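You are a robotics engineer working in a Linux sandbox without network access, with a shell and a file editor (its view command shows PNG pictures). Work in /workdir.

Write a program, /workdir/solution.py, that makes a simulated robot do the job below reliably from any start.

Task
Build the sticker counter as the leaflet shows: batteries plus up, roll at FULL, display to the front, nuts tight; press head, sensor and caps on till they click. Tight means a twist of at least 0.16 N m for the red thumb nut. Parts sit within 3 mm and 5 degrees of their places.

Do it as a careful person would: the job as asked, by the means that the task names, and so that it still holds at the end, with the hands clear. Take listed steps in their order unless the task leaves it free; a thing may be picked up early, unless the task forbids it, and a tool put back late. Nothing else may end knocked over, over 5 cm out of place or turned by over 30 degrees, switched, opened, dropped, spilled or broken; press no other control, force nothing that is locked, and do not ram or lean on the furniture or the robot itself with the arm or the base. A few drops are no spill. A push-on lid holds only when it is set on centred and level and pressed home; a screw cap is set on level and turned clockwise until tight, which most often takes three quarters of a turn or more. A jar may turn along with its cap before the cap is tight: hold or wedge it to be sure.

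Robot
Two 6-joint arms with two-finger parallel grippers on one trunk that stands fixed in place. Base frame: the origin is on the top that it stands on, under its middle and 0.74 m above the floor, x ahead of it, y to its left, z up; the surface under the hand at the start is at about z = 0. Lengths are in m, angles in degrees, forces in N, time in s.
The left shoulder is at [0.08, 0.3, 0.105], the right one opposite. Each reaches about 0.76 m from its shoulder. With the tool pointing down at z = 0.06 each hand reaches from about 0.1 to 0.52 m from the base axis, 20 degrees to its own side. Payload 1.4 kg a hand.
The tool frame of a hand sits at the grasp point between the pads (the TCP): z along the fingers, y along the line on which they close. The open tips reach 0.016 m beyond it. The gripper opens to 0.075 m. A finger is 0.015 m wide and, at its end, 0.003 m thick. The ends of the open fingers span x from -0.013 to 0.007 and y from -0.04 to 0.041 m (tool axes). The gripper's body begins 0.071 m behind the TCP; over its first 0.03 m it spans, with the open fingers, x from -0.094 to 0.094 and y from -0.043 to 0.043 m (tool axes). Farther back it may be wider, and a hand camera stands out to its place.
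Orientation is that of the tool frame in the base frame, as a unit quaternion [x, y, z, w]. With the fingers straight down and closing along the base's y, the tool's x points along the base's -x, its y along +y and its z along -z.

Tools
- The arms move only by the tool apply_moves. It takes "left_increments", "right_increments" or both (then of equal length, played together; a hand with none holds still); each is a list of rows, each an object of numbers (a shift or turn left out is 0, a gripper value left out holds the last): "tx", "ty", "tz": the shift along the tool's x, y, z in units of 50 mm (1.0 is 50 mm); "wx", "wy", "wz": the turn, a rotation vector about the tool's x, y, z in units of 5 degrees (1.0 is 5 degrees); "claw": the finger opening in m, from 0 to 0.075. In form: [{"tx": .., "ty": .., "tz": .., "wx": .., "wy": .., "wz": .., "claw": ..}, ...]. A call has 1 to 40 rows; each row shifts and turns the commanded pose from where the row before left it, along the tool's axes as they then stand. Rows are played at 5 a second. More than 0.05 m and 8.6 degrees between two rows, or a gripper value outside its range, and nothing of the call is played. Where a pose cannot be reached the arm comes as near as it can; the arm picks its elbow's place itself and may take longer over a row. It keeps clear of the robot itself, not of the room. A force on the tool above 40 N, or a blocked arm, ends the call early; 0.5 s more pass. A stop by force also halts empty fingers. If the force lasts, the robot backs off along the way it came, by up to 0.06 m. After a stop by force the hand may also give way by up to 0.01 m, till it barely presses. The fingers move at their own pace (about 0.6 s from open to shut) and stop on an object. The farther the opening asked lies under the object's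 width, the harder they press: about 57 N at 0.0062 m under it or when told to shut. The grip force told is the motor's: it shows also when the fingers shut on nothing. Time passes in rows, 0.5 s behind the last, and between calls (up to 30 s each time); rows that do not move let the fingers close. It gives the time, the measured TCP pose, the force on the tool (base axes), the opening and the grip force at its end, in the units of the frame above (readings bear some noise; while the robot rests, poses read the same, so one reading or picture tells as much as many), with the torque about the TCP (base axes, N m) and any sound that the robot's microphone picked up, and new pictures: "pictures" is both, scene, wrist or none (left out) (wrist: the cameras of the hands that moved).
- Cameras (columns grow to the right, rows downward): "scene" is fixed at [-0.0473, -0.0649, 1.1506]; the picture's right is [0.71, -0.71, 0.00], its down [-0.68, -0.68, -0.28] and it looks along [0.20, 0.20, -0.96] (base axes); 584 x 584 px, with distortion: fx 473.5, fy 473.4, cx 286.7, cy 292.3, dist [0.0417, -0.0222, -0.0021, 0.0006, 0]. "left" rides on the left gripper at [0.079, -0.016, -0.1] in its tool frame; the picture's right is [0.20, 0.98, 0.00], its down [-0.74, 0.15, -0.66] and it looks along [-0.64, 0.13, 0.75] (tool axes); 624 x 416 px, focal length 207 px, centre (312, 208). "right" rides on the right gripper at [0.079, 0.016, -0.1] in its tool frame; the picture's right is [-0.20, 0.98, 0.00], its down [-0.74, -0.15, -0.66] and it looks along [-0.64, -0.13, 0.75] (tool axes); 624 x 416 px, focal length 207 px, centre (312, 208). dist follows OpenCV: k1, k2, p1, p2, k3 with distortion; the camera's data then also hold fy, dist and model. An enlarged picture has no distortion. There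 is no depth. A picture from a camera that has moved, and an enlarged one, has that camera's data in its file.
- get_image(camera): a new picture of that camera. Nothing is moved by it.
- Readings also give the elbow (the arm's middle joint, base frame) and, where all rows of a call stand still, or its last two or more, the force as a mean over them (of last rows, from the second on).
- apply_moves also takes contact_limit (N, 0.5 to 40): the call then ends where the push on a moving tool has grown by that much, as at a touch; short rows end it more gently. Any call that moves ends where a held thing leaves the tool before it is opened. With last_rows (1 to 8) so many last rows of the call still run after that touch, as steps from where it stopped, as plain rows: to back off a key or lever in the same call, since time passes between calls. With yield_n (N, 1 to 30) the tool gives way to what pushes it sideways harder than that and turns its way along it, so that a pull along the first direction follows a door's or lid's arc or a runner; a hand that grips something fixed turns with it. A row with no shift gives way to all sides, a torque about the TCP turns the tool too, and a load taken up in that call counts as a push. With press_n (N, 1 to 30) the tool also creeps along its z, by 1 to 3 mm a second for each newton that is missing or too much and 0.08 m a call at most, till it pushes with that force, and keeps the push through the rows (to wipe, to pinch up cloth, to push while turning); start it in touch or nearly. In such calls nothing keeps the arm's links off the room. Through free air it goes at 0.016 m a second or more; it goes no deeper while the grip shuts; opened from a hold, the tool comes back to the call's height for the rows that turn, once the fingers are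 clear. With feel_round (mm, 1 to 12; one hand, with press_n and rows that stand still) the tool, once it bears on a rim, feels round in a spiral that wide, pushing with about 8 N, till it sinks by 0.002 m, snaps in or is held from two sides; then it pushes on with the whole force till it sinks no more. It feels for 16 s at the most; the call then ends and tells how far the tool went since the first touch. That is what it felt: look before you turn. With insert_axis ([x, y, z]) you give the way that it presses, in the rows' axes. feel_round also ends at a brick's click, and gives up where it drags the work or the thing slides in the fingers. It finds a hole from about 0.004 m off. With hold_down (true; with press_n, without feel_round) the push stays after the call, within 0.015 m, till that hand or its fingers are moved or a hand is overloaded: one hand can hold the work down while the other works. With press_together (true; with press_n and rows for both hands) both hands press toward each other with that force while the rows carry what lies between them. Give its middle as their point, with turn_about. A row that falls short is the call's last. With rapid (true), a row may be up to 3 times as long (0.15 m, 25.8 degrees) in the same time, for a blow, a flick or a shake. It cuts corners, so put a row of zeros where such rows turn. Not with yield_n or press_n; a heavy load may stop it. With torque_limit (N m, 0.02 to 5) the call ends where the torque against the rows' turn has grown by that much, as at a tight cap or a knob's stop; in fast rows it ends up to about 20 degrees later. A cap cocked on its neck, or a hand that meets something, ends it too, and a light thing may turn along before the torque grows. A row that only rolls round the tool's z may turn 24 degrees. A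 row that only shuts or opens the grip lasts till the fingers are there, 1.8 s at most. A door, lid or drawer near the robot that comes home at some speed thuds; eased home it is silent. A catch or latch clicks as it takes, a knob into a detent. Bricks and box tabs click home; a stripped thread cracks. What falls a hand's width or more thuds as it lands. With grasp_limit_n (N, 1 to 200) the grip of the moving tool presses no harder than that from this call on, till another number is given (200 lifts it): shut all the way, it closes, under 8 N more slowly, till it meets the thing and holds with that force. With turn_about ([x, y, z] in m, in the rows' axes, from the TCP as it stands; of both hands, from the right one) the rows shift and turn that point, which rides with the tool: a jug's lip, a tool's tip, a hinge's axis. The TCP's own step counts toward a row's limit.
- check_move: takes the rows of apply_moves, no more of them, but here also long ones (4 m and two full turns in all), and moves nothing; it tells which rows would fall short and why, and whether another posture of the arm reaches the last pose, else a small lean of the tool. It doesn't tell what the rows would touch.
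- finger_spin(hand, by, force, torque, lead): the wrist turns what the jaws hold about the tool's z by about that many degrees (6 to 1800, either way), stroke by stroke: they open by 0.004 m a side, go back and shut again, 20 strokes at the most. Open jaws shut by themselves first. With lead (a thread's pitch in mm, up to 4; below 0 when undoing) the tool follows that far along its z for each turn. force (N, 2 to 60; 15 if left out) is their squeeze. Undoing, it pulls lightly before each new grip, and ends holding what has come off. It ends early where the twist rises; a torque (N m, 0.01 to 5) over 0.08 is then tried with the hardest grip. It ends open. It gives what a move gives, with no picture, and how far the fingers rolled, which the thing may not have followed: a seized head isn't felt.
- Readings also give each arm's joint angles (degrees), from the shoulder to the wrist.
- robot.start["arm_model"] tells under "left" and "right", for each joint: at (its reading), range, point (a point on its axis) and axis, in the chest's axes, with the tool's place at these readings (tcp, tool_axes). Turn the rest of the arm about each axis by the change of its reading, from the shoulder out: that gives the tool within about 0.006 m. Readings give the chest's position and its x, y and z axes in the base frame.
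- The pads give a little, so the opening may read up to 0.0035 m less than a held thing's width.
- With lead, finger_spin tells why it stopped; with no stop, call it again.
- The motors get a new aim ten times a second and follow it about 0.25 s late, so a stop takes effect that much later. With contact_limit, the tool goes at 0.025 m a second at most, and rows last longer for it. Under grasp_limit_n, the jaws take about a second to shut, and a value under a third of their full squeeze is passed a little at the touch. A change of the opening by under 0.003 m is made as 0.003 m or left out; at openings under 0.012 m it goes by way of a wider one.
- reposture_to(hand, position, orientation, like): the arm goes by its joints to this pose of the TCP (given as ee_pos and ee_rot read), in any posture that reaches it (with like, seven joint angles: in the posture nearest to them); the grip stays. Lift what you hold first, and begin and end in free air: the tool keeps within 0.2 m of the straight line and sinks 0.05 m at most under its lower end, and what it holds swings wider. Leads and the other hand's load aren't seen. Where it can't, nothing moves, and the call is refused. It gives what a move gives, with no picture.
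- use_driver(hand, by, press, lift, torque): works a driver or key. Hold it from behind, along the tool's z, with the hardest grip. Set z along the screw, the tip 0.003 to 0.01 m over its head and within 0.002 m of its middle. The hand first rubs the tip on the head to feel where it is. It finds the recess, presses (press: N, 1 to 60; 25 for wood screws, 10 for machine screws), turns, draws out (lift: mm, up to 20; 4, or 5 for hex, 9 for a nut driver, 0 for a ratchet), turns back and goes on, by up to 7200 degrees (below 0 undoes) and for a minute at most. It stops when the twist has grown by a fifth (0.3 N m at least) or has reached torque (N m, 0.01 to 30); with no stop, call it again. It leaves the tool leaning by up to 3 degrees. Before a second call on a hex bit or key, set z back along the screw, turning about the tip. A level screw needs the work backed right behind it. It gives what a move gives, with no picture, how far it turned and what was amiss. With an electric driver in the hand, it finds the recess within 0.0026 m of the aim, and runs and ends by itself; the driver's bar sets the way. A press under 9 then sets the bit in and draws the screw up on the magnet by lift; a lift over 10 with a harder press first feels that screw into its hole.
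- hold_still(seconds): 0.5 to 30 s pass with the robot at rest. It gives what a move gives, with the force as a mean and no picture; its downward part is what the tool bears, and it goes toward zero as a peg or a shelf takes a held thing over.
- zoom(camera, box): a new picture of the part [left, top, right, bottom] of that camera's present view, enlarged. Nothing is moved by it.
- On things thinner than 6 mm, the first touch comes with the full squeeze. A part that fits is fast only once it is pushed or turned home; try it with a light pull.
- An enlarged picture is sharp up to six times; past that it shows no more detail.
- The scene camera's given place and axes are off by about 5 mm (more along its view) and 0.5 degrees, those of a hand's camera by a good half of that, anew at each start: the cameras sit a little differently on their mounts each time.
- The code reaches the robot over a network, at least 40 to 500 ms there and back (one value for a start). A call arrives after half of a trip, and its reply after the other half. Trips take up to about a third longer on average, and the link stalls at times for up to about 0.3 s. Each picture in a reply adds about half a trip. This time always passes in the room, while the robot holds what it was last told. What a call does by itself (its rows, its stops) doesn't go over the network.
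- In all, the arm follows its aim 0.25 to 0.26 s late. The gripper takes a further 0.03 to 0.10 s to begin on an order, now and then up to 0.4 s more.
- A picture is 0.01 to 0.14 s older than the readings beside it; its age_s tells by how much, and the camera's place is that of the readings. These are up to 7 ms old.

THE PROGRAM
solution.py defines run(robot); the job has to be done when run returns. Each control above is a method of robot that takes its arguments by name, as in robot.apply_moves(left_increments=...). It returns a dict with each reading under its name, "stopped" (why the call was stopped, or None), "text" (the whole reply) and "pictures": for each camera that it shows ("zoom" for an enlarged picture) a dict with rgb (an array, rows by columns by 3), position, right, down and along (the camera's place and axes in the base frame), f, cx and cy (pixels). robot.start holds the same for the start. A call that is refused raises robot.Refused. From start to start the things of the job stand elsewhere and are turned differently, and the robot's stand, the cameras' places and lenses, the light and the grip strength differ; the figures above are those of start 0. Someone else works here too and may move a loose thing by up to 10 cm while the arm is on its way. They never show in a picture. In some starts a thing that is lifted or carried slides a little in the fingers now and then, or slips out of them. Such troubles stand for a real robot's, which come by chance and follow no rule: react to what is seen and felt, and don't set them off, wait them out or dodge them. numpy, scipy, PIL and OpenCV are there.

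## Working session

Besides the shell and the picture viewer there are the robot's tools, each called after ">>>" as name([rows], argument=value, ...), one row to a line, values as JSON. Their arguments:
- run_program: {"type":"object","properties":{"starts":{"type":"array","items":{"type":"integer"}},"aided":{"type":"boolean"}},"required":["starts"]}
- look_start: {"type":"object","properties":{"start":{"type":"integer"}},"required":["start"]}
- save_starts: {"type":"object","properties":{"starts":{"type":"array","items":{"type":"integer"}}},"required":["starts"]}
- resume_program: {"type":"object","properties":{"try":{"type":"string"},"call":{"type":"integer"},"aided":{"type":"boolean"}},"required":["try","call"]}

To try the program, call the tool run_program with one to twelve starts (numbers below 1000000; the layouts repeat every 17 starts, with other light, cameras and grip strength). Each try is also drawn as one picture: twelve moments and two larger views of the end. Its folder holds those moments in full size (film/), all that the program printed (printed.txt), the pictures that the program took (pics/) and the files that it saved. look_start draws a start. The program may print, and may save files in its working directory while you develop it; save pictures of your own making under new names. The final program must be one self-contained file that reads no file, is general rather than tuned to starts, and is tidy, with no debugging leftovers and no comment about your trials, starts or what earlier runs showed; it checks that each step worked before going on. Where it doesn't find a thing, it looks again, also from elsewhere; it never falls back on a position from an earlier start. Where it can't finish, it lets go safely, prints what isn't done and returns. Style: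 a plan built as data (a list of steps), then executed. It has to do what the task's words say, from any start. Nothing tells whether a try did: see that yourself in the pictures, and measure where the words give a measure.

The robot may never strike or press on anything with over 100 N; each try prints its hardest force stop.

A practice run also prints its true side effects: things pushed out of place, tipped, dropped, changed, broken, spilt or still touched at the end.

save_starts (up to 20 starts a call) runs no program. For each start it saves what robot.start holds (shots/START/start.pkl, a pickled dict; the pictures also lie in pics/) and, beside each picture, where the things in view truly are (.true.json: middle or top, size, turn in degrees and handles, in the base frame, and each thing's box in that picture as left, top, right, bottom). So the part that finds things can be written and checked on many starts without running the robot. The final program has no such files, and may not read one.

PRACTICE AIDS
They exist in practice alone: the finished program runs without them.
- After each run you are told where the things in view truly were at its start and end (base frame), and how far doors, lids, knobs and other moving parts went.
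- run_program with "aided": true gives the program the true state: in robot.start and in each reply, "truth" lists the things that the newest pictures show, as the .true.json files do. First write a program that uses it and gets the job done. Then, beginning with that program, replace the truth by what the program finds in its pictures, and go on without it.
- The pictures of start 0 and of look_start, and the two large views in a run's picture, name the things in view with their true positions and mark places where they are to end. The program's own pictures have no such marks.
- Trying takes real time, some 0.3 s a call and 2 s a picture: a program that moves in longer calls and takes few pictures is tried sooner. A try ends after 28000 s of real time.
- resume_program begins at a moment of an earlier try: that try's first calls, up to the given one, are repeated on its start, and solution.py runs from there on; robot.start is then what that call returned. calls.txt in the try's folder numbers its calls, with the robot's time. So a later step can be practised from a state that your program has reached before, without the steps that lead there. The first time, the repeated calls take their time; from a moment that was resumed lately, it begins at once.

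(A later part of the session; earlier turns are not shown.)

```bash
cd /workdir && cat src/a_geom.py src/b_shapes.py src/c_models.py
```

```text
"""Builds the sticker counter of the leaflet with a two-armed robot."""
import itertools
from collections import Counter, namedtuple

import cv2
import numpy as np
from scipy.ndimage import map_coordinates
from scipy.spatial import ConvexHull
from scipy.spatial.transform import Rotation

MM = 0.001
DEG = np.pi / 180
UP = np.array([0.0, 0.0, 1.0])
SIDE = {"left": 1, "right": -1}


# ---------------------------------------------------------------- poses

def rot(vector):
    return cv2.Rodrigues(np.asarray(vector, float))[0]


def pose(R=None, p=(0, 0, 0)):
    T = np.eye(4)
    T[:3, 3] = p
    if R is not None:
        T[:3, :3] = R
    return T


def upright(x, y, z=0.0, yaw=0.0):
    return pose(rot(UP * yaw), (x, y, z))


def inv(T):
    return pose(T[:3, :3].T, -T[:3, :3].T @ T[:3, 3])


def put(T, points):
    return np.asarray(points, float) @ T[:3, :3].T + T[:3, 3]


def put_each(poses, points):
    return points @ poses[..., :3, :3].swapaxes(-1, -2) + poses[..., None, :3, 3]


def shifted(T, by):
    return pose(None, by) @ T


def twist(x):
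    """The pose for a rotation vector x[:3] and a shift x[3:]."""
    return pose(rot(x[:3]), x[3:])


def untwist(T):
    return np.r_[Rotation.from_matrix(T[:3, :3]).as_rotvec(), T[:3, 3]]


def heading(T):
    return np.arctan2(T[1, 0], T[0, 0])


def wrap(angle, period=2 * np.pi):
    return (angle + period / 2) % period - period / 2


def norm(v):
    return np.linalg.norm(v, axis=-1)


def unit(v):
    return v / np.maximum(norm(v), 1e-12)[..., None]


def grid(*axes):
    return np.stack(np.meshgrid(*axes, indexing="ij"), -1).reshape(-1, len(axes))


def turn_onto(a, b):
    """The rotation vector that turns the direction a onto b."""
    return unit(np.cross(a, b)) * np.arctan2(norm(np.cross(a, b)), a @ b)


def tool_rot(yaw, lean):
    """Fingers down and closing level; they lean forward along the heading yaw."""
    return rot(UP * yaw) @ rot([0, np.pi - lean, 0])


# ---------------------------------------------------------------- kinematics

JOINT_LOW = np.array([-148, -88, 2, -88, -88, -118]) * DEG
JOINT_HIGH = np.array([148, 118, 175, 88, 88, 118]) * DEG
JOINT_AXES = np.eye(3)[[2, 1, 1, 1, 2, 0]]
JOINT_RATES = [np.pad(np.cross(np.eye(3), axis), (0, 1)) for axis in JOINT_AXES]
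LINKS = np.array([[0.02, 0, 0], [0, 0, 0.264], [0.245, 0, 0.06], [0.074, 0, 0], [0, 0, 0]])
FLANGE = pose(rot([0, np.pi / 2, 0])) @ pose(None, (0.044, 0, 0.1663))


def shoulder(side):
    return np.array([0.06, 0.3 * SIDE[side], 0.105])


def reach_to(X):
    """How far out points lie from the nearer shoulder."""
    return np.hypot(X[..., 0] - 0.06, abs(X[..., 1]) - 0.3)


def joint_frames(side, q):
    """The frames of the six joints and, last, of the tool, for joint angles q[..., 6]."""
    frames, T = [], np.eye(4)
    angles = np.moveaxis(q - [0, 0, np.pi / 2, 0, 0, 0], -1, 0)[..., None, None]
    for link, K, angle in zip([shoulder(side), *LINKS], JOINT_RATES, angles):
        T = T @ (pose(None, link) + np.sin(angle) * K + (1 - np.cos(angle)) * (K @ K))
        frames.append(T)
    return frames + [T @ FLANGE]


def forward(side, q):
    return joint_frames(side, q)[-1]


def inverse(side, T):
    """Joint angles (elbow up) for tool poses T[..., 4, 4]; NaN where out of reach."""
    x, y, z, p = (T[..., :3, k] for k in range(4))
    w = p - 0.1663 * z - 0.044 * x - shoulder(side)
    q1 = np.arctan2(w[..., 1], w[..., 0])
    out = np.stack([np.cos(q1), np.sin(q1), 0 * q1], -1)
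    across = np.cross(UP, out)
    q5 = np.arcsin(np.clip((z * across).sum(-1), -1, 1))
    pitch = np.arctan2(-z[..., 2], (z * out).sum(-1))
    q6 = np.arctan2((x * across).sum(-1), (y * across).sum(-1))
    r = np.hypot(w[..., 0], w[..., 1]) - 0.02 - 0.074 * np.cos(pitch)
    h = w[..., 2] + 0.074 * np.sin(pitch)
    d, upper, fore = np.hypot(r, h), 0.264, np.hypot(0.245, 0.06)
    with np.errstate(invalid="ignore"):
        q2 = np.arctan2(r, h) - np.arccos((upper**2 + d**2 - fore**2) / (2 * upper * d))
        q3 = np.pi - np.arccos((upper**2 + fore**2 - d**2) / (2 * upper * fore)) + np.arctan2(0.06, 0.245)
    return np.stack([q1, q2, q3, pitch + np.pi / 2 - q2 - q3, q5, q6], -1)


def joint_margin(q):
    """How far (rad) the joints are from their ends and the elbow from being straight."""
    gap = np.minimum(q - JOINT_LOW, JOINT_HIGH - q).min(-1)
    return np.nan_to_num(np.minimum(gap, (q[..., 2] - 35 * DEG) / 2), nan=-1.0)


def body_gap(side, q):
    """How far the hand's camera and body are from where the robot holds them off its own shoulder, the arm from the
    mast, and a drawn-back elbow from swinging out beyond the arm's foot, where a wall may stand."""
    frames, foot = joint_frames(side, q), shoulder(side)
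    X = put_each(frames[-1], np.array([[94, -21 * SIDE[side], -76], [-22, 0, -62]]) * MM) - foot
    hand = (np.hypot(norm(X[..., :2]), (X[..., 2] - 8 * MM).clip(0)) - np.array([69, 118]) * MM).min(-1)
    mast = norm(np.linspace(foot[:2], frames[3][..., :2, 3], 16)).min(0) - 0.072
    return np.min([hand, mast, np.where(q[..., 1] < 0, 0.375 - SIDE[side] * frames[2][..., 1, 3], 1)], 0)


# ---------------------------------------------------------------- shapes (given in mm)
# A model is a list of pieces.  A piece tells its edges and its skin as seen from an
# eye, the planes that bound it (for hiding) and its distance from points.

def spaced(a, b, step):
    n = max(2, int(norm(b - a) / step))
    return a + (b - a) * ((np.arange(n) + 0.5) / n)[:, None]


def circle(n):
    angle = np.arange(n) * 2 * np.pi / n
    return np.c_[np.cos(angle), np.sin(angle), 0 * angle]


def along_line(a, b, normal, step):
    X = spaced(a, b, step)
    return X, np.tile(unit(b - a), (len(X), 1)), np.tile(normal, (len(X), 1))


class Piece:
    planes = None
    dark = False

    def edges(self, eye, step):
        return ()

    def skin(self, eye, step):
        return ()


class Ring(Piece):
    """The rim of a hole in a top face."""

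    def __init__(self, r, z, x=0, y=0):
        self.centre, self.r = np.array([x, y, z]) * MM, r * MM

    def edges(self, eye, step):
        N = circle(int(np.clip(2 * np.pi * self.r / step, 10, 90)))
        yield self.centre + self.r * N, np.cross(UP, N), N


class Lathe(Piece):
    """A convex turned body.  Its profile runs up as (r, z) or, to name the stretch that ends there, (r, z, stuff)."""

    def __init__(self, *profile, x=0, y=0):
        self.axis, self.profile = np.array([x, y, 0]) * MM, np.array([point[:2] for point in profile]) * MM
        self.stuffs = [point[2] if len(point) > 2 else None for point in profile[1:]]
        self.normals = unit(np.diff(self.profile, axis=0))[:, ::-1] * [1, -1]
        low, (self.r, high) = self.profile[:, 1].min(), self.profile.max(0)
        self.centre, self.half = self.axis + UP * (low + high) / 2, (high - low) / 2
        N = np.r_[circle(12), [UP, -UP]]
        self.planes = np.c_[N, N @ self.centre + np.r_[[0.9 * self.r] * 12, [self.half - 0.2 * MM] * 2]]

    def around(self, point, normals, eye, step):
        """Points round the body at a point of its profile, their radial directions and how squarely the eye sees them."""
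        N = circle(int(np.clip(2 * np.pi * point[0] / step, 10, 90)))
        X = self.axis + point[0] * N + point[1] * UP
        return X, N, np.max([(unit(eye - X) * (out * N + up * UP)).sum(1) for out, up in normals], 0)

    def edges(self, eye, step):
        for k in range(1, len(self.normals)):
            X, N, facing = self.around(self.profile[k], self.normals[k - 1:k + 1], eye, step)
            yield X[facing > 0.03], np.cross(UP, N)[facing > 0.03], N[facing > 0.03]
        sight = eye - self.axis
        for (r, low), (r_high, high) in zip(self.profile, self.profile[1:]):
            if r == r_high and high - low > 2.5 * MM and norm(sight[:2]) > r:
                for k in (-1, 1):
                    n = rot(UP * k * np.arccos(r / norm(sight[:2]))) @ unit(sight * [1, 1, 0])
                    yield along_line(self.axis + r * n + low * UP, self.axis + r * n + high * UP, n, step)

    def skin(self, eye, step):
        for a, b, normal, stuff in zip(self.profile, self.profile[1:], self.normals, self.stuffs):
            if stuff is not None:
                X, _, facing = map(np.concatenate, zip(*[self.around(p, [normal], eye, step) for p in spaced(a, b, step)]))
                yield stuff, X[facing > max(0.1, 0.6 * facing.max())]

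    def distance(self, X):
        d = X - self.centre
        return gap_to_box(np.stack([norm(d[..., :2]) - self.r, abs(d[..., 2]) - self.half], -1))


def post(r, z0, z1, bevel=0, x=0, y=0):
    return Lathe((r, z0), (r, z1 - bevel), *[(r - bevel, z1)] * (bevel > 0), (0, z1), x=x, y=y)


def tube(r, height, bevel, bore, wall, end, hole):
    return Lathe((0, 0), (bore, 0, hole), (r, 0, end), (r, height - bevel, wall),
                 *[(r - bevel, height)] * (bevel > 0), (bore, height, end), (0, height, hole))


class Block(Piece):
    """A box whose edges are rounded with the radius soft; stuff names its faces across x, y and z."""

    def __init__(self, sx, sy, z0, z1, x=0, y=0, soft=0, stuff=None, dark=False):
        self.centre, self.half = np.array([x, y, (z0 + z1) / 2]) * MM, np.array([sx, sy, z1 - z0]) * MM / 2
        self.soft, self.stuff, self.dark = soft * MM, stuff, dark
        N = np.r_[np.eye(3), -np.eye(3)]
        self.planes = np.c_[N, N @ self.centre + np.tile(self.half, 2) - 0.2 * MM - 0.45 * self.soft]

    def edges(self, eye, step):
        E, half = np.eye(3), self.half - self.soft
        for k, a, b in itertools.product(range(3), (-1, 1), (-1, 1)):
            u, v = a * E[(k + 1) % 3], b * E[(k + 2) % 3]
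            middle = self.centre + half * (u + v)
            sight = (eye - middle) * (1 - E[k])
            faces = int(sight @ u > self.soft) + int(sight @ v > self.soft)
            if faces == 0 or (faces == 2 and self.soft > 1.2 * MM):
                continue
            n = unit(np.cross(E[k], sight))
            n *= np.sign(n @ (u + v))
            middle = middle + self.soft * (0.7 * (u + v) if faces == 2 else n)
            yield along_line(middle - half[k] * E[k], middle + half[k] * E[k], n, step)

    def skin(self, eye, step):
        ticks = [spaced(np.array([-h]), np.array([h]), step)[:, 0] for h in self.half]
        facing = np.sign(eye - self.centre) * self.half
        for k in np.flatnonzero(abs(eye - self.centre) > self.half + 0.2 * norm(eye - self.centre)):
            if self.stuff[k] is not None:
                yield self.stuff[k], self.centre + grid(*ticks[:k], [facing[k]], *ticks[k + 1:])

    def distance(self, X):
        return gap_to_box(abs(X - self.centre) - self.half)


class Wire(Piece):
    """An outline given by its corners, with the direction in which the outside lies."""

    def __init__(self, corners, outward, dark=False):
        self.corners, self.outward, self.dark = np.array(corners) * MM, np.array(outward, float), dark
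        self.centre = self.corners.mean(0)

    def edges(self, eye, step):
        for a, b in zip(self.corners, self.corners[1:]):
            yield along_line(a, b, self.outward, step)


class Hull(Piece):
    """A convex body that only hides things."""

    def __init__(self, corners):
        self.centre = np.mean(corners, 0) * MM
        planes = np.unique(np.round(ConvexHull(np.array(corners) * MM).equations, 6), axis=0)
        self.planes = planes * [1, 1, 1, -1]


class Shifted(Piece):
    """A piece of another model, set in at a place."""

    def __init__(self, piece, by):
        self.piece, self.by, self.centre = piece, by, piece.centre + by
        if piece.planes is not None:
            self.planes = piece.planes + np.outer(piece.planes[:, :3] @ by, [0, 0, 0, 1])

    def edges(self, eye, step):
        return ((X + self.by, D, N) for X, D, N in self.piece.edges(eye - self.by, step))


def gap_to_box(excess):
    return norm(np.maximum(excess, 0)) + np.minimum(excess.max(-1), 0)


def hidden(model, eye, X):
    """Which of the points X the model hides from the eye."""
    out = np.zeros(len(X), bool)
    for piece in model:
        if piece.planes is not None:
            rate = (X - eye) @ piece.planes[:, :3].T
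            t = (piece.planes[:, 3] - piece.planes[:, :3] @ eye) / np.where(abs(rate) < 1e-12, 1e-12, rate)
            out |= np.where(rate < 0, t, 0).max(1).clip(0) < np.where(rate >= 0, t, 1).min(1).clip(None, 1)
    return out


# ---------------------------------------------------------------- the kit and the robot

SPINDLES = [(-85, 22), (85, 22)]
PINS = [(-62, -54), (58, -54), (116, -50)]
CELLS = [(-12, 42), (12, 42)]
HOLDER, SOCKET = (0, 42), (0, -54)

BASE = [Block(279.4, 149.1, 2.1, 20, soft=3.7, dark=True), Block(45.8, 21.9, 20, 45.6, *HOLDER), Block(28.6, 32.7, 20, 29.5, *SOCKET)]
BASE += [Ring(7.5, 45.6, *at) for at in CELLS]
BASE += [piece for at in SPINDLES for piece in (post(5, 20, 85.3, 0, *at), post(4, 85.3, 100, 1, *at))]
BASE += [piece for at in PINS for piece in (post(7, 20, 34, 0, *at), post(3, 34, 78, 1, *at))]


def finger_outline(width):
    half = width / 2 / MM
    return [Wire([(x, k * (half + y), z) for x, y, z in corners], np.multiply(outward, (1, k, 1)), dark=True)
            for k in (-1, 1) for corners, outward in (
                ([(6.15, 2.8, 16.07), (6.34, 7.7, -11.8), (6.5, 21.25, -44.45)], (0, 1, 0)),
                ([(6.33, 0, 15.45), (-4.68, 0, 15.57), (-17.37, 0.05, 1.7), (-36.6, 1.35, -19.5)], (0, -1, 0)))]


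def hand_screen(width):
    """What of the hand hides the view of its own camera."""
    half = width / 2 / MM
    tip = [(7, -0.6, 16.8), (7, 3.5, 16.8), (-5.5, -0.6, 16.8), (-5.5, 3.5, 16.8)]
    waist = [(7, -0.6, -12), (7, 8.5, -12), (-31, -0.6, -12), (-31, 8.5, -12)]
    root = [(8, -0.6, -72), (8, 34, -72), (-86, -0.6, -72), (-86, 34, -72)]
    return [Hull([(x, k * (half + y), z) for x, y, z in corners])
            for k in (-1, 1) for corners in (tip + waist, waist + root)] + [Block(110, 120, -200, -62, x=-42)]


def hand_points(width):
    """Points all over the hand and its camera."""
    depths = [16, 11, 5, -2, -10, -19, -29, -40, -49, -60]
    backs = np.interp(depths, [-49, -40, -19.5, 2, 16], [-95, -60, -37, -17.4, -4.7])
    thicks = np.interp(depths, [-60, -49, -40, -12, 16], [35, 29, 20, 7.7, 2.8])
    fingers = [grid(np.linspace(back, 6.5, 3 + int(-back / 10)), k * (width / 2 / MM + np.linspace(0, thick, 2 + int(thick / 15))), [z])
               for z, back, thick in zip(depths, backs, thicks) for k in (-1, 1)]
    return MM * np.concatenate(fingers + [
        grid(np.linspace(-94, 20, 10), np.linspace(-55, 55, 9), [-71]),
        grid([-94, -37, 20], [-55, 0, 55], [-110, -150]),
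        grid([40, 60, 78, 96], [-36, -12, 12, 36], [-84, -115])])


WRIST = MM * np.r_[grid(np.linspace(40, 108, 5), np.linspace(-34, 34, 5), [100]),  # in the frame of the fourth joint
                   grid([-35, 38, 110], [-45, 45], [-45, 50])]
FINGERTIPS = grid([-4.7, 6.5], [0], [16]) * MM
IDLE_HAND = [Block(90, 100, -71, 18, x=-35), Block(225, 115, -260, -71, x=-13)]
STAND = [post(55, 0, 80), post(42, 80, 600)] + [piece for y in (-300, 300) for piece in (Block(75, 205, 0, 8, 60, y), post(30, 0, 150, 0, 60, y))]

Kind = namedtuple("Kind", "count model height radius")
KINDS = {
    "battery": Kind(2, [Lathe((0, 0), (7, 0), (7, 34.5, "green"), (7, 48, "gold"), (6.4, 48.6), (0, 48.6)),
                        Lathe((0, 48.6), (2.7, 48.6), (2.7, 50), (0, 50))], 50, 7),
    "sensor": Kind(1, [Block(22, 26, 0, 54, soft=0.4, stuff=["yellow"] * 3),
                       *[Wire([(11, y, 15), (11, y, 54), (-11, y, 54), (-11, y, 15)], (0, y, 0)) for y in (-2, 2)]], 54, 17),
    "head": Kind(1, [Block(54.8, 31, 0, 62, soft=0.6, stuff=("side", "side", "grey")),
                     Block(45.8, 1, 38.3, 58.5, y=-15.4, stuff=(None, "display", None))], 62, 32),
    "bush": Kind(2, [tube(14, 12, 0.5, 5.35, "gold", "gold", "hole")], 12, 14),
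    "platter": Kind(2, [Lathe((0, 0), (45, 0, "orange"), (45, 3.6), (44.6, 4), (0, 4, "orange")),
                        Lathe((0, 4), (12.25, 4), (12.25, 34, "orange"), (10.25, 36), (5.2, 36, "orange"), (0, 36, "hole"))], 36, 45),
    "roll": Kind(1, [tube(28.95, 34, 0, 12.65, "print", "cream", "hole"), Ring(14.5, 34)], 34, 29),
    "core": Kind(1, [tube(15.85, 34, 0, 12.7, "brown", "brown", "hole")], 34, 16),
    "flange": Kind(2, [Lathe((0, 0), (42, 0, "clear"), (42, 3), (0, 3, "clear")),
                       Lathe((0, 3), (11.9, 3), (11.9, 14.8, "blue"), (5.2, 14.8, "blue"), (0, 14.8, "hole"))], 15, 42),
    "nut": Kind(2, [Lathe((0, 0), (4.2, 0, "hole"), (6.9, 0, "gold"), (6.9, 2.8), (0, 2.8)),
                    Lathe((0, 2.8), (13.05, 2.8, "red"), (13.05, 12.6, "red"), (0, 12.6, "red")),
                    Lathe((6.9, 12.6), (6.9, 13.2), (4.2, 13.2, "gold"), (0, 13.2, "hole"))], 13.2, 14),
    "roller": Kind(3, [tube(9, 36, 0.5, 3.3, "shade", "white", "bore")], 36, 9),
    "cap": Kind(3, [Lathe((0, 0), (3.7, 0), (7.4, 0, "black"), (7.4, 11.2, "black"), (0, 11.2, "black"))], 12, 7.5),
}

BOXES = ("head", "sensor")
DISCS = ("platter", "flange")
TUBES = ("bush", "roll", "core", "roller")  # alike at both ends

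# How a part is held: its width (mm; a box has two), the height of the fingertips over its foot (mm), the squeeze (N).
Grasp = namedtuple("Grasp", "widths tip force")
GRASPS = {
    "battery": Grasp((14,), 31, 60), "sensor": Grasp((26, 22), 32, 60), "head": Grasp((31, 55), 38, 60),
    "bush": Grasp((28,), 3, 30), "platter": Grasp((24.5,), 16, 40), "roll": Grasp((58,), 14, 25),
    "core": Grasp((32,), 16, 12), "flange": Grasp((24,), 5.5, 40), "nut": Grasp((27,), 3, 30),
    "roller": Grasp((18,), 18, 25), "cap": Grasp((15,), 2.5, 40),
}


def half_size(kind):
    body = KINDS[kind]
    return body.model[0].half if kind in BOXES else np.array([body.radius, body.radius, body.height / 2]) * MM


def middle_of(kind, T):
    return put(T, UP * half_size(kind)[2])


def stands(T):
    return T[2, 2] > 0.97


def overturned(kind, T):
    return T @ pose(rot([0, np.pi, 0]), 2 * half_size(kind)[2] * UP)


def underside(kind, T):
    """The height of the lowest point of a part at T."""
    reach = abs(T[2, :3]) * half_size(kind)
    return middle_of(kind, T)[2] - (reach.sum() if kind in BOXES else norm(reach[:2]) + reach[2])


def settled(kind, T, place):
    """The pose that a part falls into from the attitude T, with its middle over a place."""
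    half, up = half_size(kind), T[2, :3]
    faces = np.diag(np.sign(up)) if kind in BOXES else np.array([unit(up * [1, 1, 0])] * 2 + [UP * np.sign(up[2])])
    k = (faces @ up / half).argmax()
    R = rot(turn_onto(T[:3, :3] @ faces[k], UP)) @ T[:3, :3]
    return pose(R, place + half[k] * UP - half[2] * R[:, 2])


def rests(kind, place, tipped, step):
    """The poses in which a part can stand over a place and, if tipped, lie there; their headings are step degrees apart."""
    turns = [(0, 0, 0)]
    if tipped and kind not in DISCS:
        turns += [(0, 90, 0), (180, 0, 0), (90, 0, 0), (0, -90, 0), (-90, 0, 0)][:1 if kind in TUBES else {"sensor": 3, "head": 5}.get(kind, 2)]
    for turn in turns:
        R = rot(np.multiply(turn, DEG))
        for yaw in np.arange(0, 360, step) * DEG if kind in BOXES or abs(R[2, 2]) < 0.5 else [0]:
            yield settled(kind, pose(rot(UP * yaw) @ R), place)
```

```bash
cd /workdir && cat src/d_fit.py src/e_calib.py
```

```text
# ---------------------------------------------------------------- fitting models to pictures

class View:
    """A picture with its camera pose T and the things (model, pose) that screen it."""

    def __init__(self, picture):
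        self.rgb = np.ascontiguousarray(picture["rgb"], np.uint8)
        u, _, vt = np.linalg.svd(np.array([picture["right"], picture["down"], picture["along"]]).T)
        self.T = pose(u @ vt, picture["position"])
        self.f, self.middle = picture["f"], np.array([picture["cx"], picture["cy"]]) - 0.5
        self.size = np.array(self.rgb.shape[1::-1])
        self.screens, self.enlarged = [], False
        self.memo = {}

    def pixels(self, X):
        """Pixels of points in the camera's frame."""
        return self.middle + self.f * X[..., :2] / np.maximum(X[..., 2:], 1e-3)

    def project(self, X):
        return self.pixels(put(inv(self.T), X))

    def inside(self, uv, border=0):
        return ((uv >= border) & (uv <= self.size - 1 - border)).all(-1)

    def on_level(self, uv, z):
        """Where the rays through pixels meet the level z (far off, if they rise)."""
        rays = np.concatenate([(uv - self.middle) / self.f, np.ones_like(uv[..., :1])], -1) @ self.T[:3, :3].T
        return self.T[:3, 3] + rays * ((z - self.T[2, 3]) / np.minimum(rays[..., 2:], -1e-3))

    def sample(self, uv, image=None):
        uv = uv.astype(np.float32)
        return cv2.remap(self.rgb if image is None else image, uv[..., 0], uv[..., 1],
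                         cv2.INTER_LINEAR, borderMode=cv2.BORDER_REPLICATE).astype(np.float32)

    def shows(self, X, others=()):
        """Which points are in the picture and not screened."""
        Xc = put(inv(self.T), X)
        ok = (Xc[:, 2] > 0.02) & self.inside(self.pixels(Xc), 4)
        for model, T in [(m, self.T @ C) for m, C in self.screens] + list(others):
            M = inv(T)
            ok[ok] = ~hidden(model, put(M, self.T[:3, 3]), put(M, X[ok]))
        return ok


Outline = namedtuple("Outline", "X uv normal piece")
Fit = namedtuple("Fit", "T info support count")


def outline(model, T, view, spacing=6, others=()):
    """The visible edge points of a model: in its frame, in the picture, and their outward normals."""
    C = inv(view.T) @ T
    eye = inv(C)[:3, 3]
    rows = [(*edge, np.full(len(edge[0]), k)) for k, piece in enumerate(model)
            for edge in piece.edges(eye, spacing * max(norm(piece.centre - eye), 0.05) / view.f)]
    X, D, N, K = (np.concatenate(column) for column in zip(*rows))
    ok = view.shows(put(T, X), others) & ~hidden(model, eye, X)
    X, D, N, K = X[ok], D[ok], N[ok], K[ok]
    uv = view.pixels(put(C, X))
    normal = unit(view.pixels(put(C, X + 1e-4 * D)) - uv)[:, ::-1] * [-1, 1]
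    normal *= np.sign(((view.pixels(put(C, X + 1e-4 * N)) - uv) * normal).sum(1) + 1e-12)[:, None]
    return Outline(X, uv, normal, K)


def edge_candidates(view, model, line, reach):
    """Offsets (px) of the colour steps across each edge point, and their weights."""
    steps = np.arange(-reach - 3, reach + 4.0)
    across = line.uv[:, None] + steps[None, :, None] * line.normal[:, None]
    sideways = (line.normal[:, ::-1] * [-1, 1])[:, None]
    P = sum(view.sample(across + k * sideways) for k in (-1.5, 0, 1.5)) / 3
    slope = norm((P[:, 3:-1] - P[:, 1:-3]) * 0.5 + (P[:, 4:] - P[:, :-4]) * 0.25)
    a, b, c = slope[:, :-2], slope[:, 1:-1], slope[:, 2:]
    offset = steps[3:-3] + np.clip(0.5 * (a - c) / np.minimum(a - 2 * b + c, -1e-6), -0.5, 0.5)
    weight = np.clip((b / (P[:, 3:-3].mean(2) + 30) - 0.05) / 0.25, 0, 1) * (b >= a) * (b > c)
    inner, outer = P[:, :-6].mean(2), P[:, 6:].mean(2)
    dark = np.array([model[k].dark for k in line.piece])
    weight[dark] *= 3 * ((outer > 1.3 * inner) & (inner < 130))[dark]
    return offset, weight


def fit_edges(model, T, views, prior, reaches=(12, 6, 3, 2), others=(), spacing=6):
    """Refines the pose T of a model; prior is the information on its twist about T."""
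    T0, fit = T, Fit(T, 0 * prior, 0.0, 0)
    for reach in reaches:
        seen = []
        for view in views:
            line = outline(model, T, view, spacing, others)
            if len(line.X) > 3:
                width = int(reach * max(1, (view.f / 210) ** 0.7)) + 1
                seen.append((view, line, width, *edge_candidates(view, model, line, width)))
        for k in range(5 if seen else 0):
            info, pull, found = np.zeros((6, 6)), -prior @ untwist(inv(T0) @ T), []
            for view, line, width, offset, weight in seen:
                C = inv(view.T) @ T
                Xc = put(C, line.X)
                sigma = max(0.5 * width * 0.75**k, 0.6)
                miss = offset - ((view.pixels(Xc) - line.uv) * line.normal).sum(1)[:, None]
                share = weight * np.exp(-0.5 * (miss / sigma) ** 2)
                total = share.sum(1)
                rate = np.c_[line.normal, -(line.normal * Xc[:, :2]).sum(1) / Xc[:, 2]] @ C[:3, :3] * view.f / Xc[:, 2:]
                J = np.c_[np.cross(line.X, rate), rate]
                found.append(total / (total + 0.15))
                W = found[-1] / (2.5 * sigma) ** 2
                info += J.T @ (J * W[:, None])
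                pull += J.T @ (W * (share * miss).sum(1) / (total + 1e-9))
            T = T @ twist(np.linalg.solve(info + prior, pull))
            found = np.concatenate(found)
            fit = Fit(T, info, found.mean(), len(found))
    return fit


def best_outline(model, tries, view, blur=3):
    """Of the poses tries, the one at which the outline of a dark model fits best."""
    line = outline(model, tries[len(tries) // 2], view)
    if len(line.X) < 4:
        return tries[len(tries) // 2]
    light = cv2.GaussianBlur(np.log(np.float32(view.rgb).mean(2) + 20), (0, 0), blur)
    slope = np.dstack([cv2.Sobel(light, cv2.CV_32F, 1, 0), cv2.Sobel(light, cv2.CV_32F, 0, 1)]) * blur / 8
    uv = view.pixels(put_each(inv(view.T) @ np.array(tries), line.X))
    return tries[int(np.clip((view.sample(uv, slope) * line.normal).sum(2), -0.25, 0.25).mean(1).argmax())]


def spread(turn, shift):
    """Information matrix of a twist from its standard deviations (degrees, mm)."""
    return np.diag(np.r_[np.broadcast_to(turn, 3) * DEG, np.broadcast_to(shift, 3) * MM] ** -2.0)


# ---------------------------------------------------------------- where the hands truly are

def adjoint(T):
    R = T[:3, :3]
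    return np.block([[R, np.zeros((3, 3))], [np.cross(T[:3, 3], R.T).T, R]])


class Kinematics:
    """Turns the poses that an arm reads into true ones.

    x holds six joint offsets, the sag of three joints, a shift beyond the one that makes the
    tool's place right at the home pose, and a small turn of the tool.
    """

    SIGMA = np.r_[0.7, 0.7, 1.5, 3, 2, 3, 2, 4, 5, 1.5, 1.5, 1.5, 0.25, 0.25, 0.25] * np.repeat([DEG, MM, DEG], [9, 3, 3])

    def __init__(self, side, mount):
        self.side, self.told_mount, self.mount = side, mount, mount
        self.home = inverse(side, pose(tool_rot(0, 0), (0.4, 0.3 * SIDE[side], 0.135)))
        self.set(np.zeros(len(self.SIGMA)))

    def set(self, x):
        self.x, self.turn = x, pose(rot(x[12:]))
        drift = forward(self.side, self.home + self.offsets(self.home)) - forward(self.side, self.home)
        self.shift = x[9:12] - drift[:3, 3]

    @staticmethod
    def levers(q):
        """How far (m) the hand's weight hangs out from the three pitching joints."""
        upper, fore, hand = (q[..., 1:k].sum(-1) for k in (2, 3, 4))
        wrist = 0.13 * np.sin(hand)
        elbow = wrist + 0.245 * np.sin(fore) - 0.06 * np.cos(fore)
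        return np.stack([elbow + 0.264 * np.sin(upper), elbow, wrist], -1)

    def offsets(self, q):
        return self.x[:6] + (self.x[6:9] * (self.levers(q) - self.levers(self.home))) @ np.eye(6)[1:4]

    def frames(self, q):
        return [shifted(F, self.shift) for F in joint_frames(self.side, q + self.offsets(q))]

    def pose_at(self, q):
        return self.frames(q)[-1] @ self.turn

    def true(self, read):
        return self.pose_at(inverse(self.side, read))

    def joints_for(self, true):
        q = inverse(self.side, pose(None, -self.shift) @ true @ inv(self.turn))
        return q - self.offsets(q - self.x[:6])

    def camera(self, view):
        return self.true(view.read) @ self.mount

    def camera_rates(self, view):
        """The camera's twist in the room for each entry of x."""
        def joint_twists(q):
            frames = self.frames(q)
            return np.array([adjoint(F)[:, :3] @ axis for F, axis in zip(frames, JOINT_AXES)]).T, frames[-1]

        q = inverse(self.side, view.read)
        (joints, tool), (at_home, home) = joint_twists(q), joint_twists(self.home)
        drift = np.eye(6)[:, 3:] @ (adjoint(pose(None, -home[:3, 3])) @ at_home)[3:]
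        sag = joints[:, 1:4] * (self.levers(q) - self.levers(self.home))
        return np.c_[joints - drift, sag, np.eye(6)[:, 3:], adjoint(tool)[:, :3]]


Sighting = namedtuple("Sighting", "kinematics view thing seen weight")


def sighting(kinematics, view, thing, fit, shape_error):
    """A fit kept for calibration: the thing's pose in the camera and the weight of its twist."""
    seen = inv(view.T) @ fit.T
    A = adjoint(inv(seen) @ inv(kinematics.mount))
    noise = np.linalg.inv(fit.info + spread(30, 100)) + A @ np.linalg.inv(spread(0.2, 0.6)) @ A.T
    return Sighting(kinematics, view, thing, seen, np.linalg.inv(noise + np.linalg.inv(shape_error)))


def adjust(sightings, rounds=6):
    """Fits the arms' errors and the places of the things (upright on the table) to all sightings."""
    arms = list(dict.fromkeys(s.kinematics for s in sightings))
    things = list(dict.fromkeys(s.thing for s in sightings))
    n, flat = len(Kinematics.SIGMA), [2, 3, 4]
    prior = np.r_[np.tile(Kinematics.SIGMA, len(arms)), np.tile([1, 0.1, 0.1], len(things))] ** -2.0
    for k in range(rounds):
        info = np.diag(prior)
        pull = -prior * np.r_[np.ravel([a.x for a in arms]), np.zeros(3 * len(things))]
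        cameras = {s.view: s.kinematics for s in sightings}
        cameras = {view: (arm.camera(view), arm.camera_rates(view)) for view, arm in cameras.items()}
        misses = []
        for s in sightings:
            camera, rates = cameras[s.view]
            miss = untwist(inv(s.thing.T) @ camera @ s.seen)
            J = np.c_[adjoint(inv(s.thing.T)) @ rates, -np.eye(6)[:, flat]]
            at = np.r_[n * arms.index(s.kinematics) + np.arange(n), n * len(arms) + 3 * things.index(s.thing) + np.arange(3)]
            misses.append(miss @ s.weight @ miss)
            W = s.weight / (1 + misses[-1] / max(12, 3000 / 4**k))
            info[np.ix_(at, at)] += J.T @ W @ J
            pull[at] -= J.T @ W @ miss
        step = np.linalg.solve(info, pull)
        for arm, x in zip(arms, step[:n * len(arms)].reshape(-1, n)):
            arm.set(arm.x + x)
        for thing, (turn, x, y) in zip(things, step[n * len(arms):].reshape(-1, 3)):
            thing.T = thing.T @ upright(x, y, 0, turn)
    return np.array(misses)


def fit_mount(kinematics, view, width):
    """Finds where the camera sits on its hand from a picture of the open fingers."""
    model, camera = finger_outline(width), view.T
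    view.T = kinematics.told_mount
    T = best_outline(model, [pose(None, p) for p in grid(*[np.arange(-9, 10) * MM] * 3)], view)
    A = adjoint(inv(kinematics.told_mount))
    fit = fit_edges(model, T, [view], A.T @ spread(0.2, 8) @ A, (4, 2, 1))
    view.T = camera
    kinematics.mount = inv(fit.T) @ kinematics.told_mount
    return fit.support


def guess_base(views):
    """The rough pose of the dark plate (up to a half turn) from uncalibrated views."""
    cell, corner = 5 * MM, np.array([0.0, -0.6])
    xs, ys = (corner[k] + cell * np.arange(n) for k, n in enumerate((130, 240)))
    X = grid(xs, ys, [0.015])
    dark, count = np.zeros(len(X)), np.full(len(X), 0.5)
    for view in views:
        ok = view.shows(X) & (norm(X - view.T[:3, 3]) < 2 * view.T[2, 3])
        if ok.sum() > 500:
            light = view.sample(view.project(X).reshape(len(xs), len(ys), 2)).mean(2).ravel()
            dark += ok * np.clip(4 * (0.62 - light / np.percentile(light[ok], 80)), -1, 1)
            count += ok
    dark, best = (dark / count).reshape(len(xs), len(ys)), (-np.inf, None)
    ticks = cell * np.arange(-38, 39)
    for yaw in np.arange(0, 180, 3) * DEG:
        gap = BASE[0].distance(grid(ticks, ticks, [0.0]) @ rot(UP * yaw) * [1, 1, 0] + BASE[0].centre)
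        kernel = (gap < 0) / (gap < 0).sum() - ((gap > 0) & (gap < 0.025)) / ((gap > 0) & (gap < 0.025)).sum()
        score = cv2.filter2D(dark, -1, kernel.reshape(len(ticks), -1), borderType=cv2.BORDER_CONSTANT)
        i, j = np.unravel_index(score.argmax(), score.shape)
        best = max(best, (score[i, j], upright(xs[i], ys[j], 0, yaw)), key=lambda b: b[0])
    return best[1]


def search_base(view, T):
    """Fits the base in a view whose camera may point several degrees off."""
    turns = grid(np.arange(-8, 9), np.arange(-8, 9), np.arange(-8, 9, 2)) * DEG
    T = best_outline(BASE[:1], [view.T @ pose(rot(w)) @ inv(view.T) @ T for w in turns], view)
    return fit_edges(BASE, T, [view], spread(4, 20))
```

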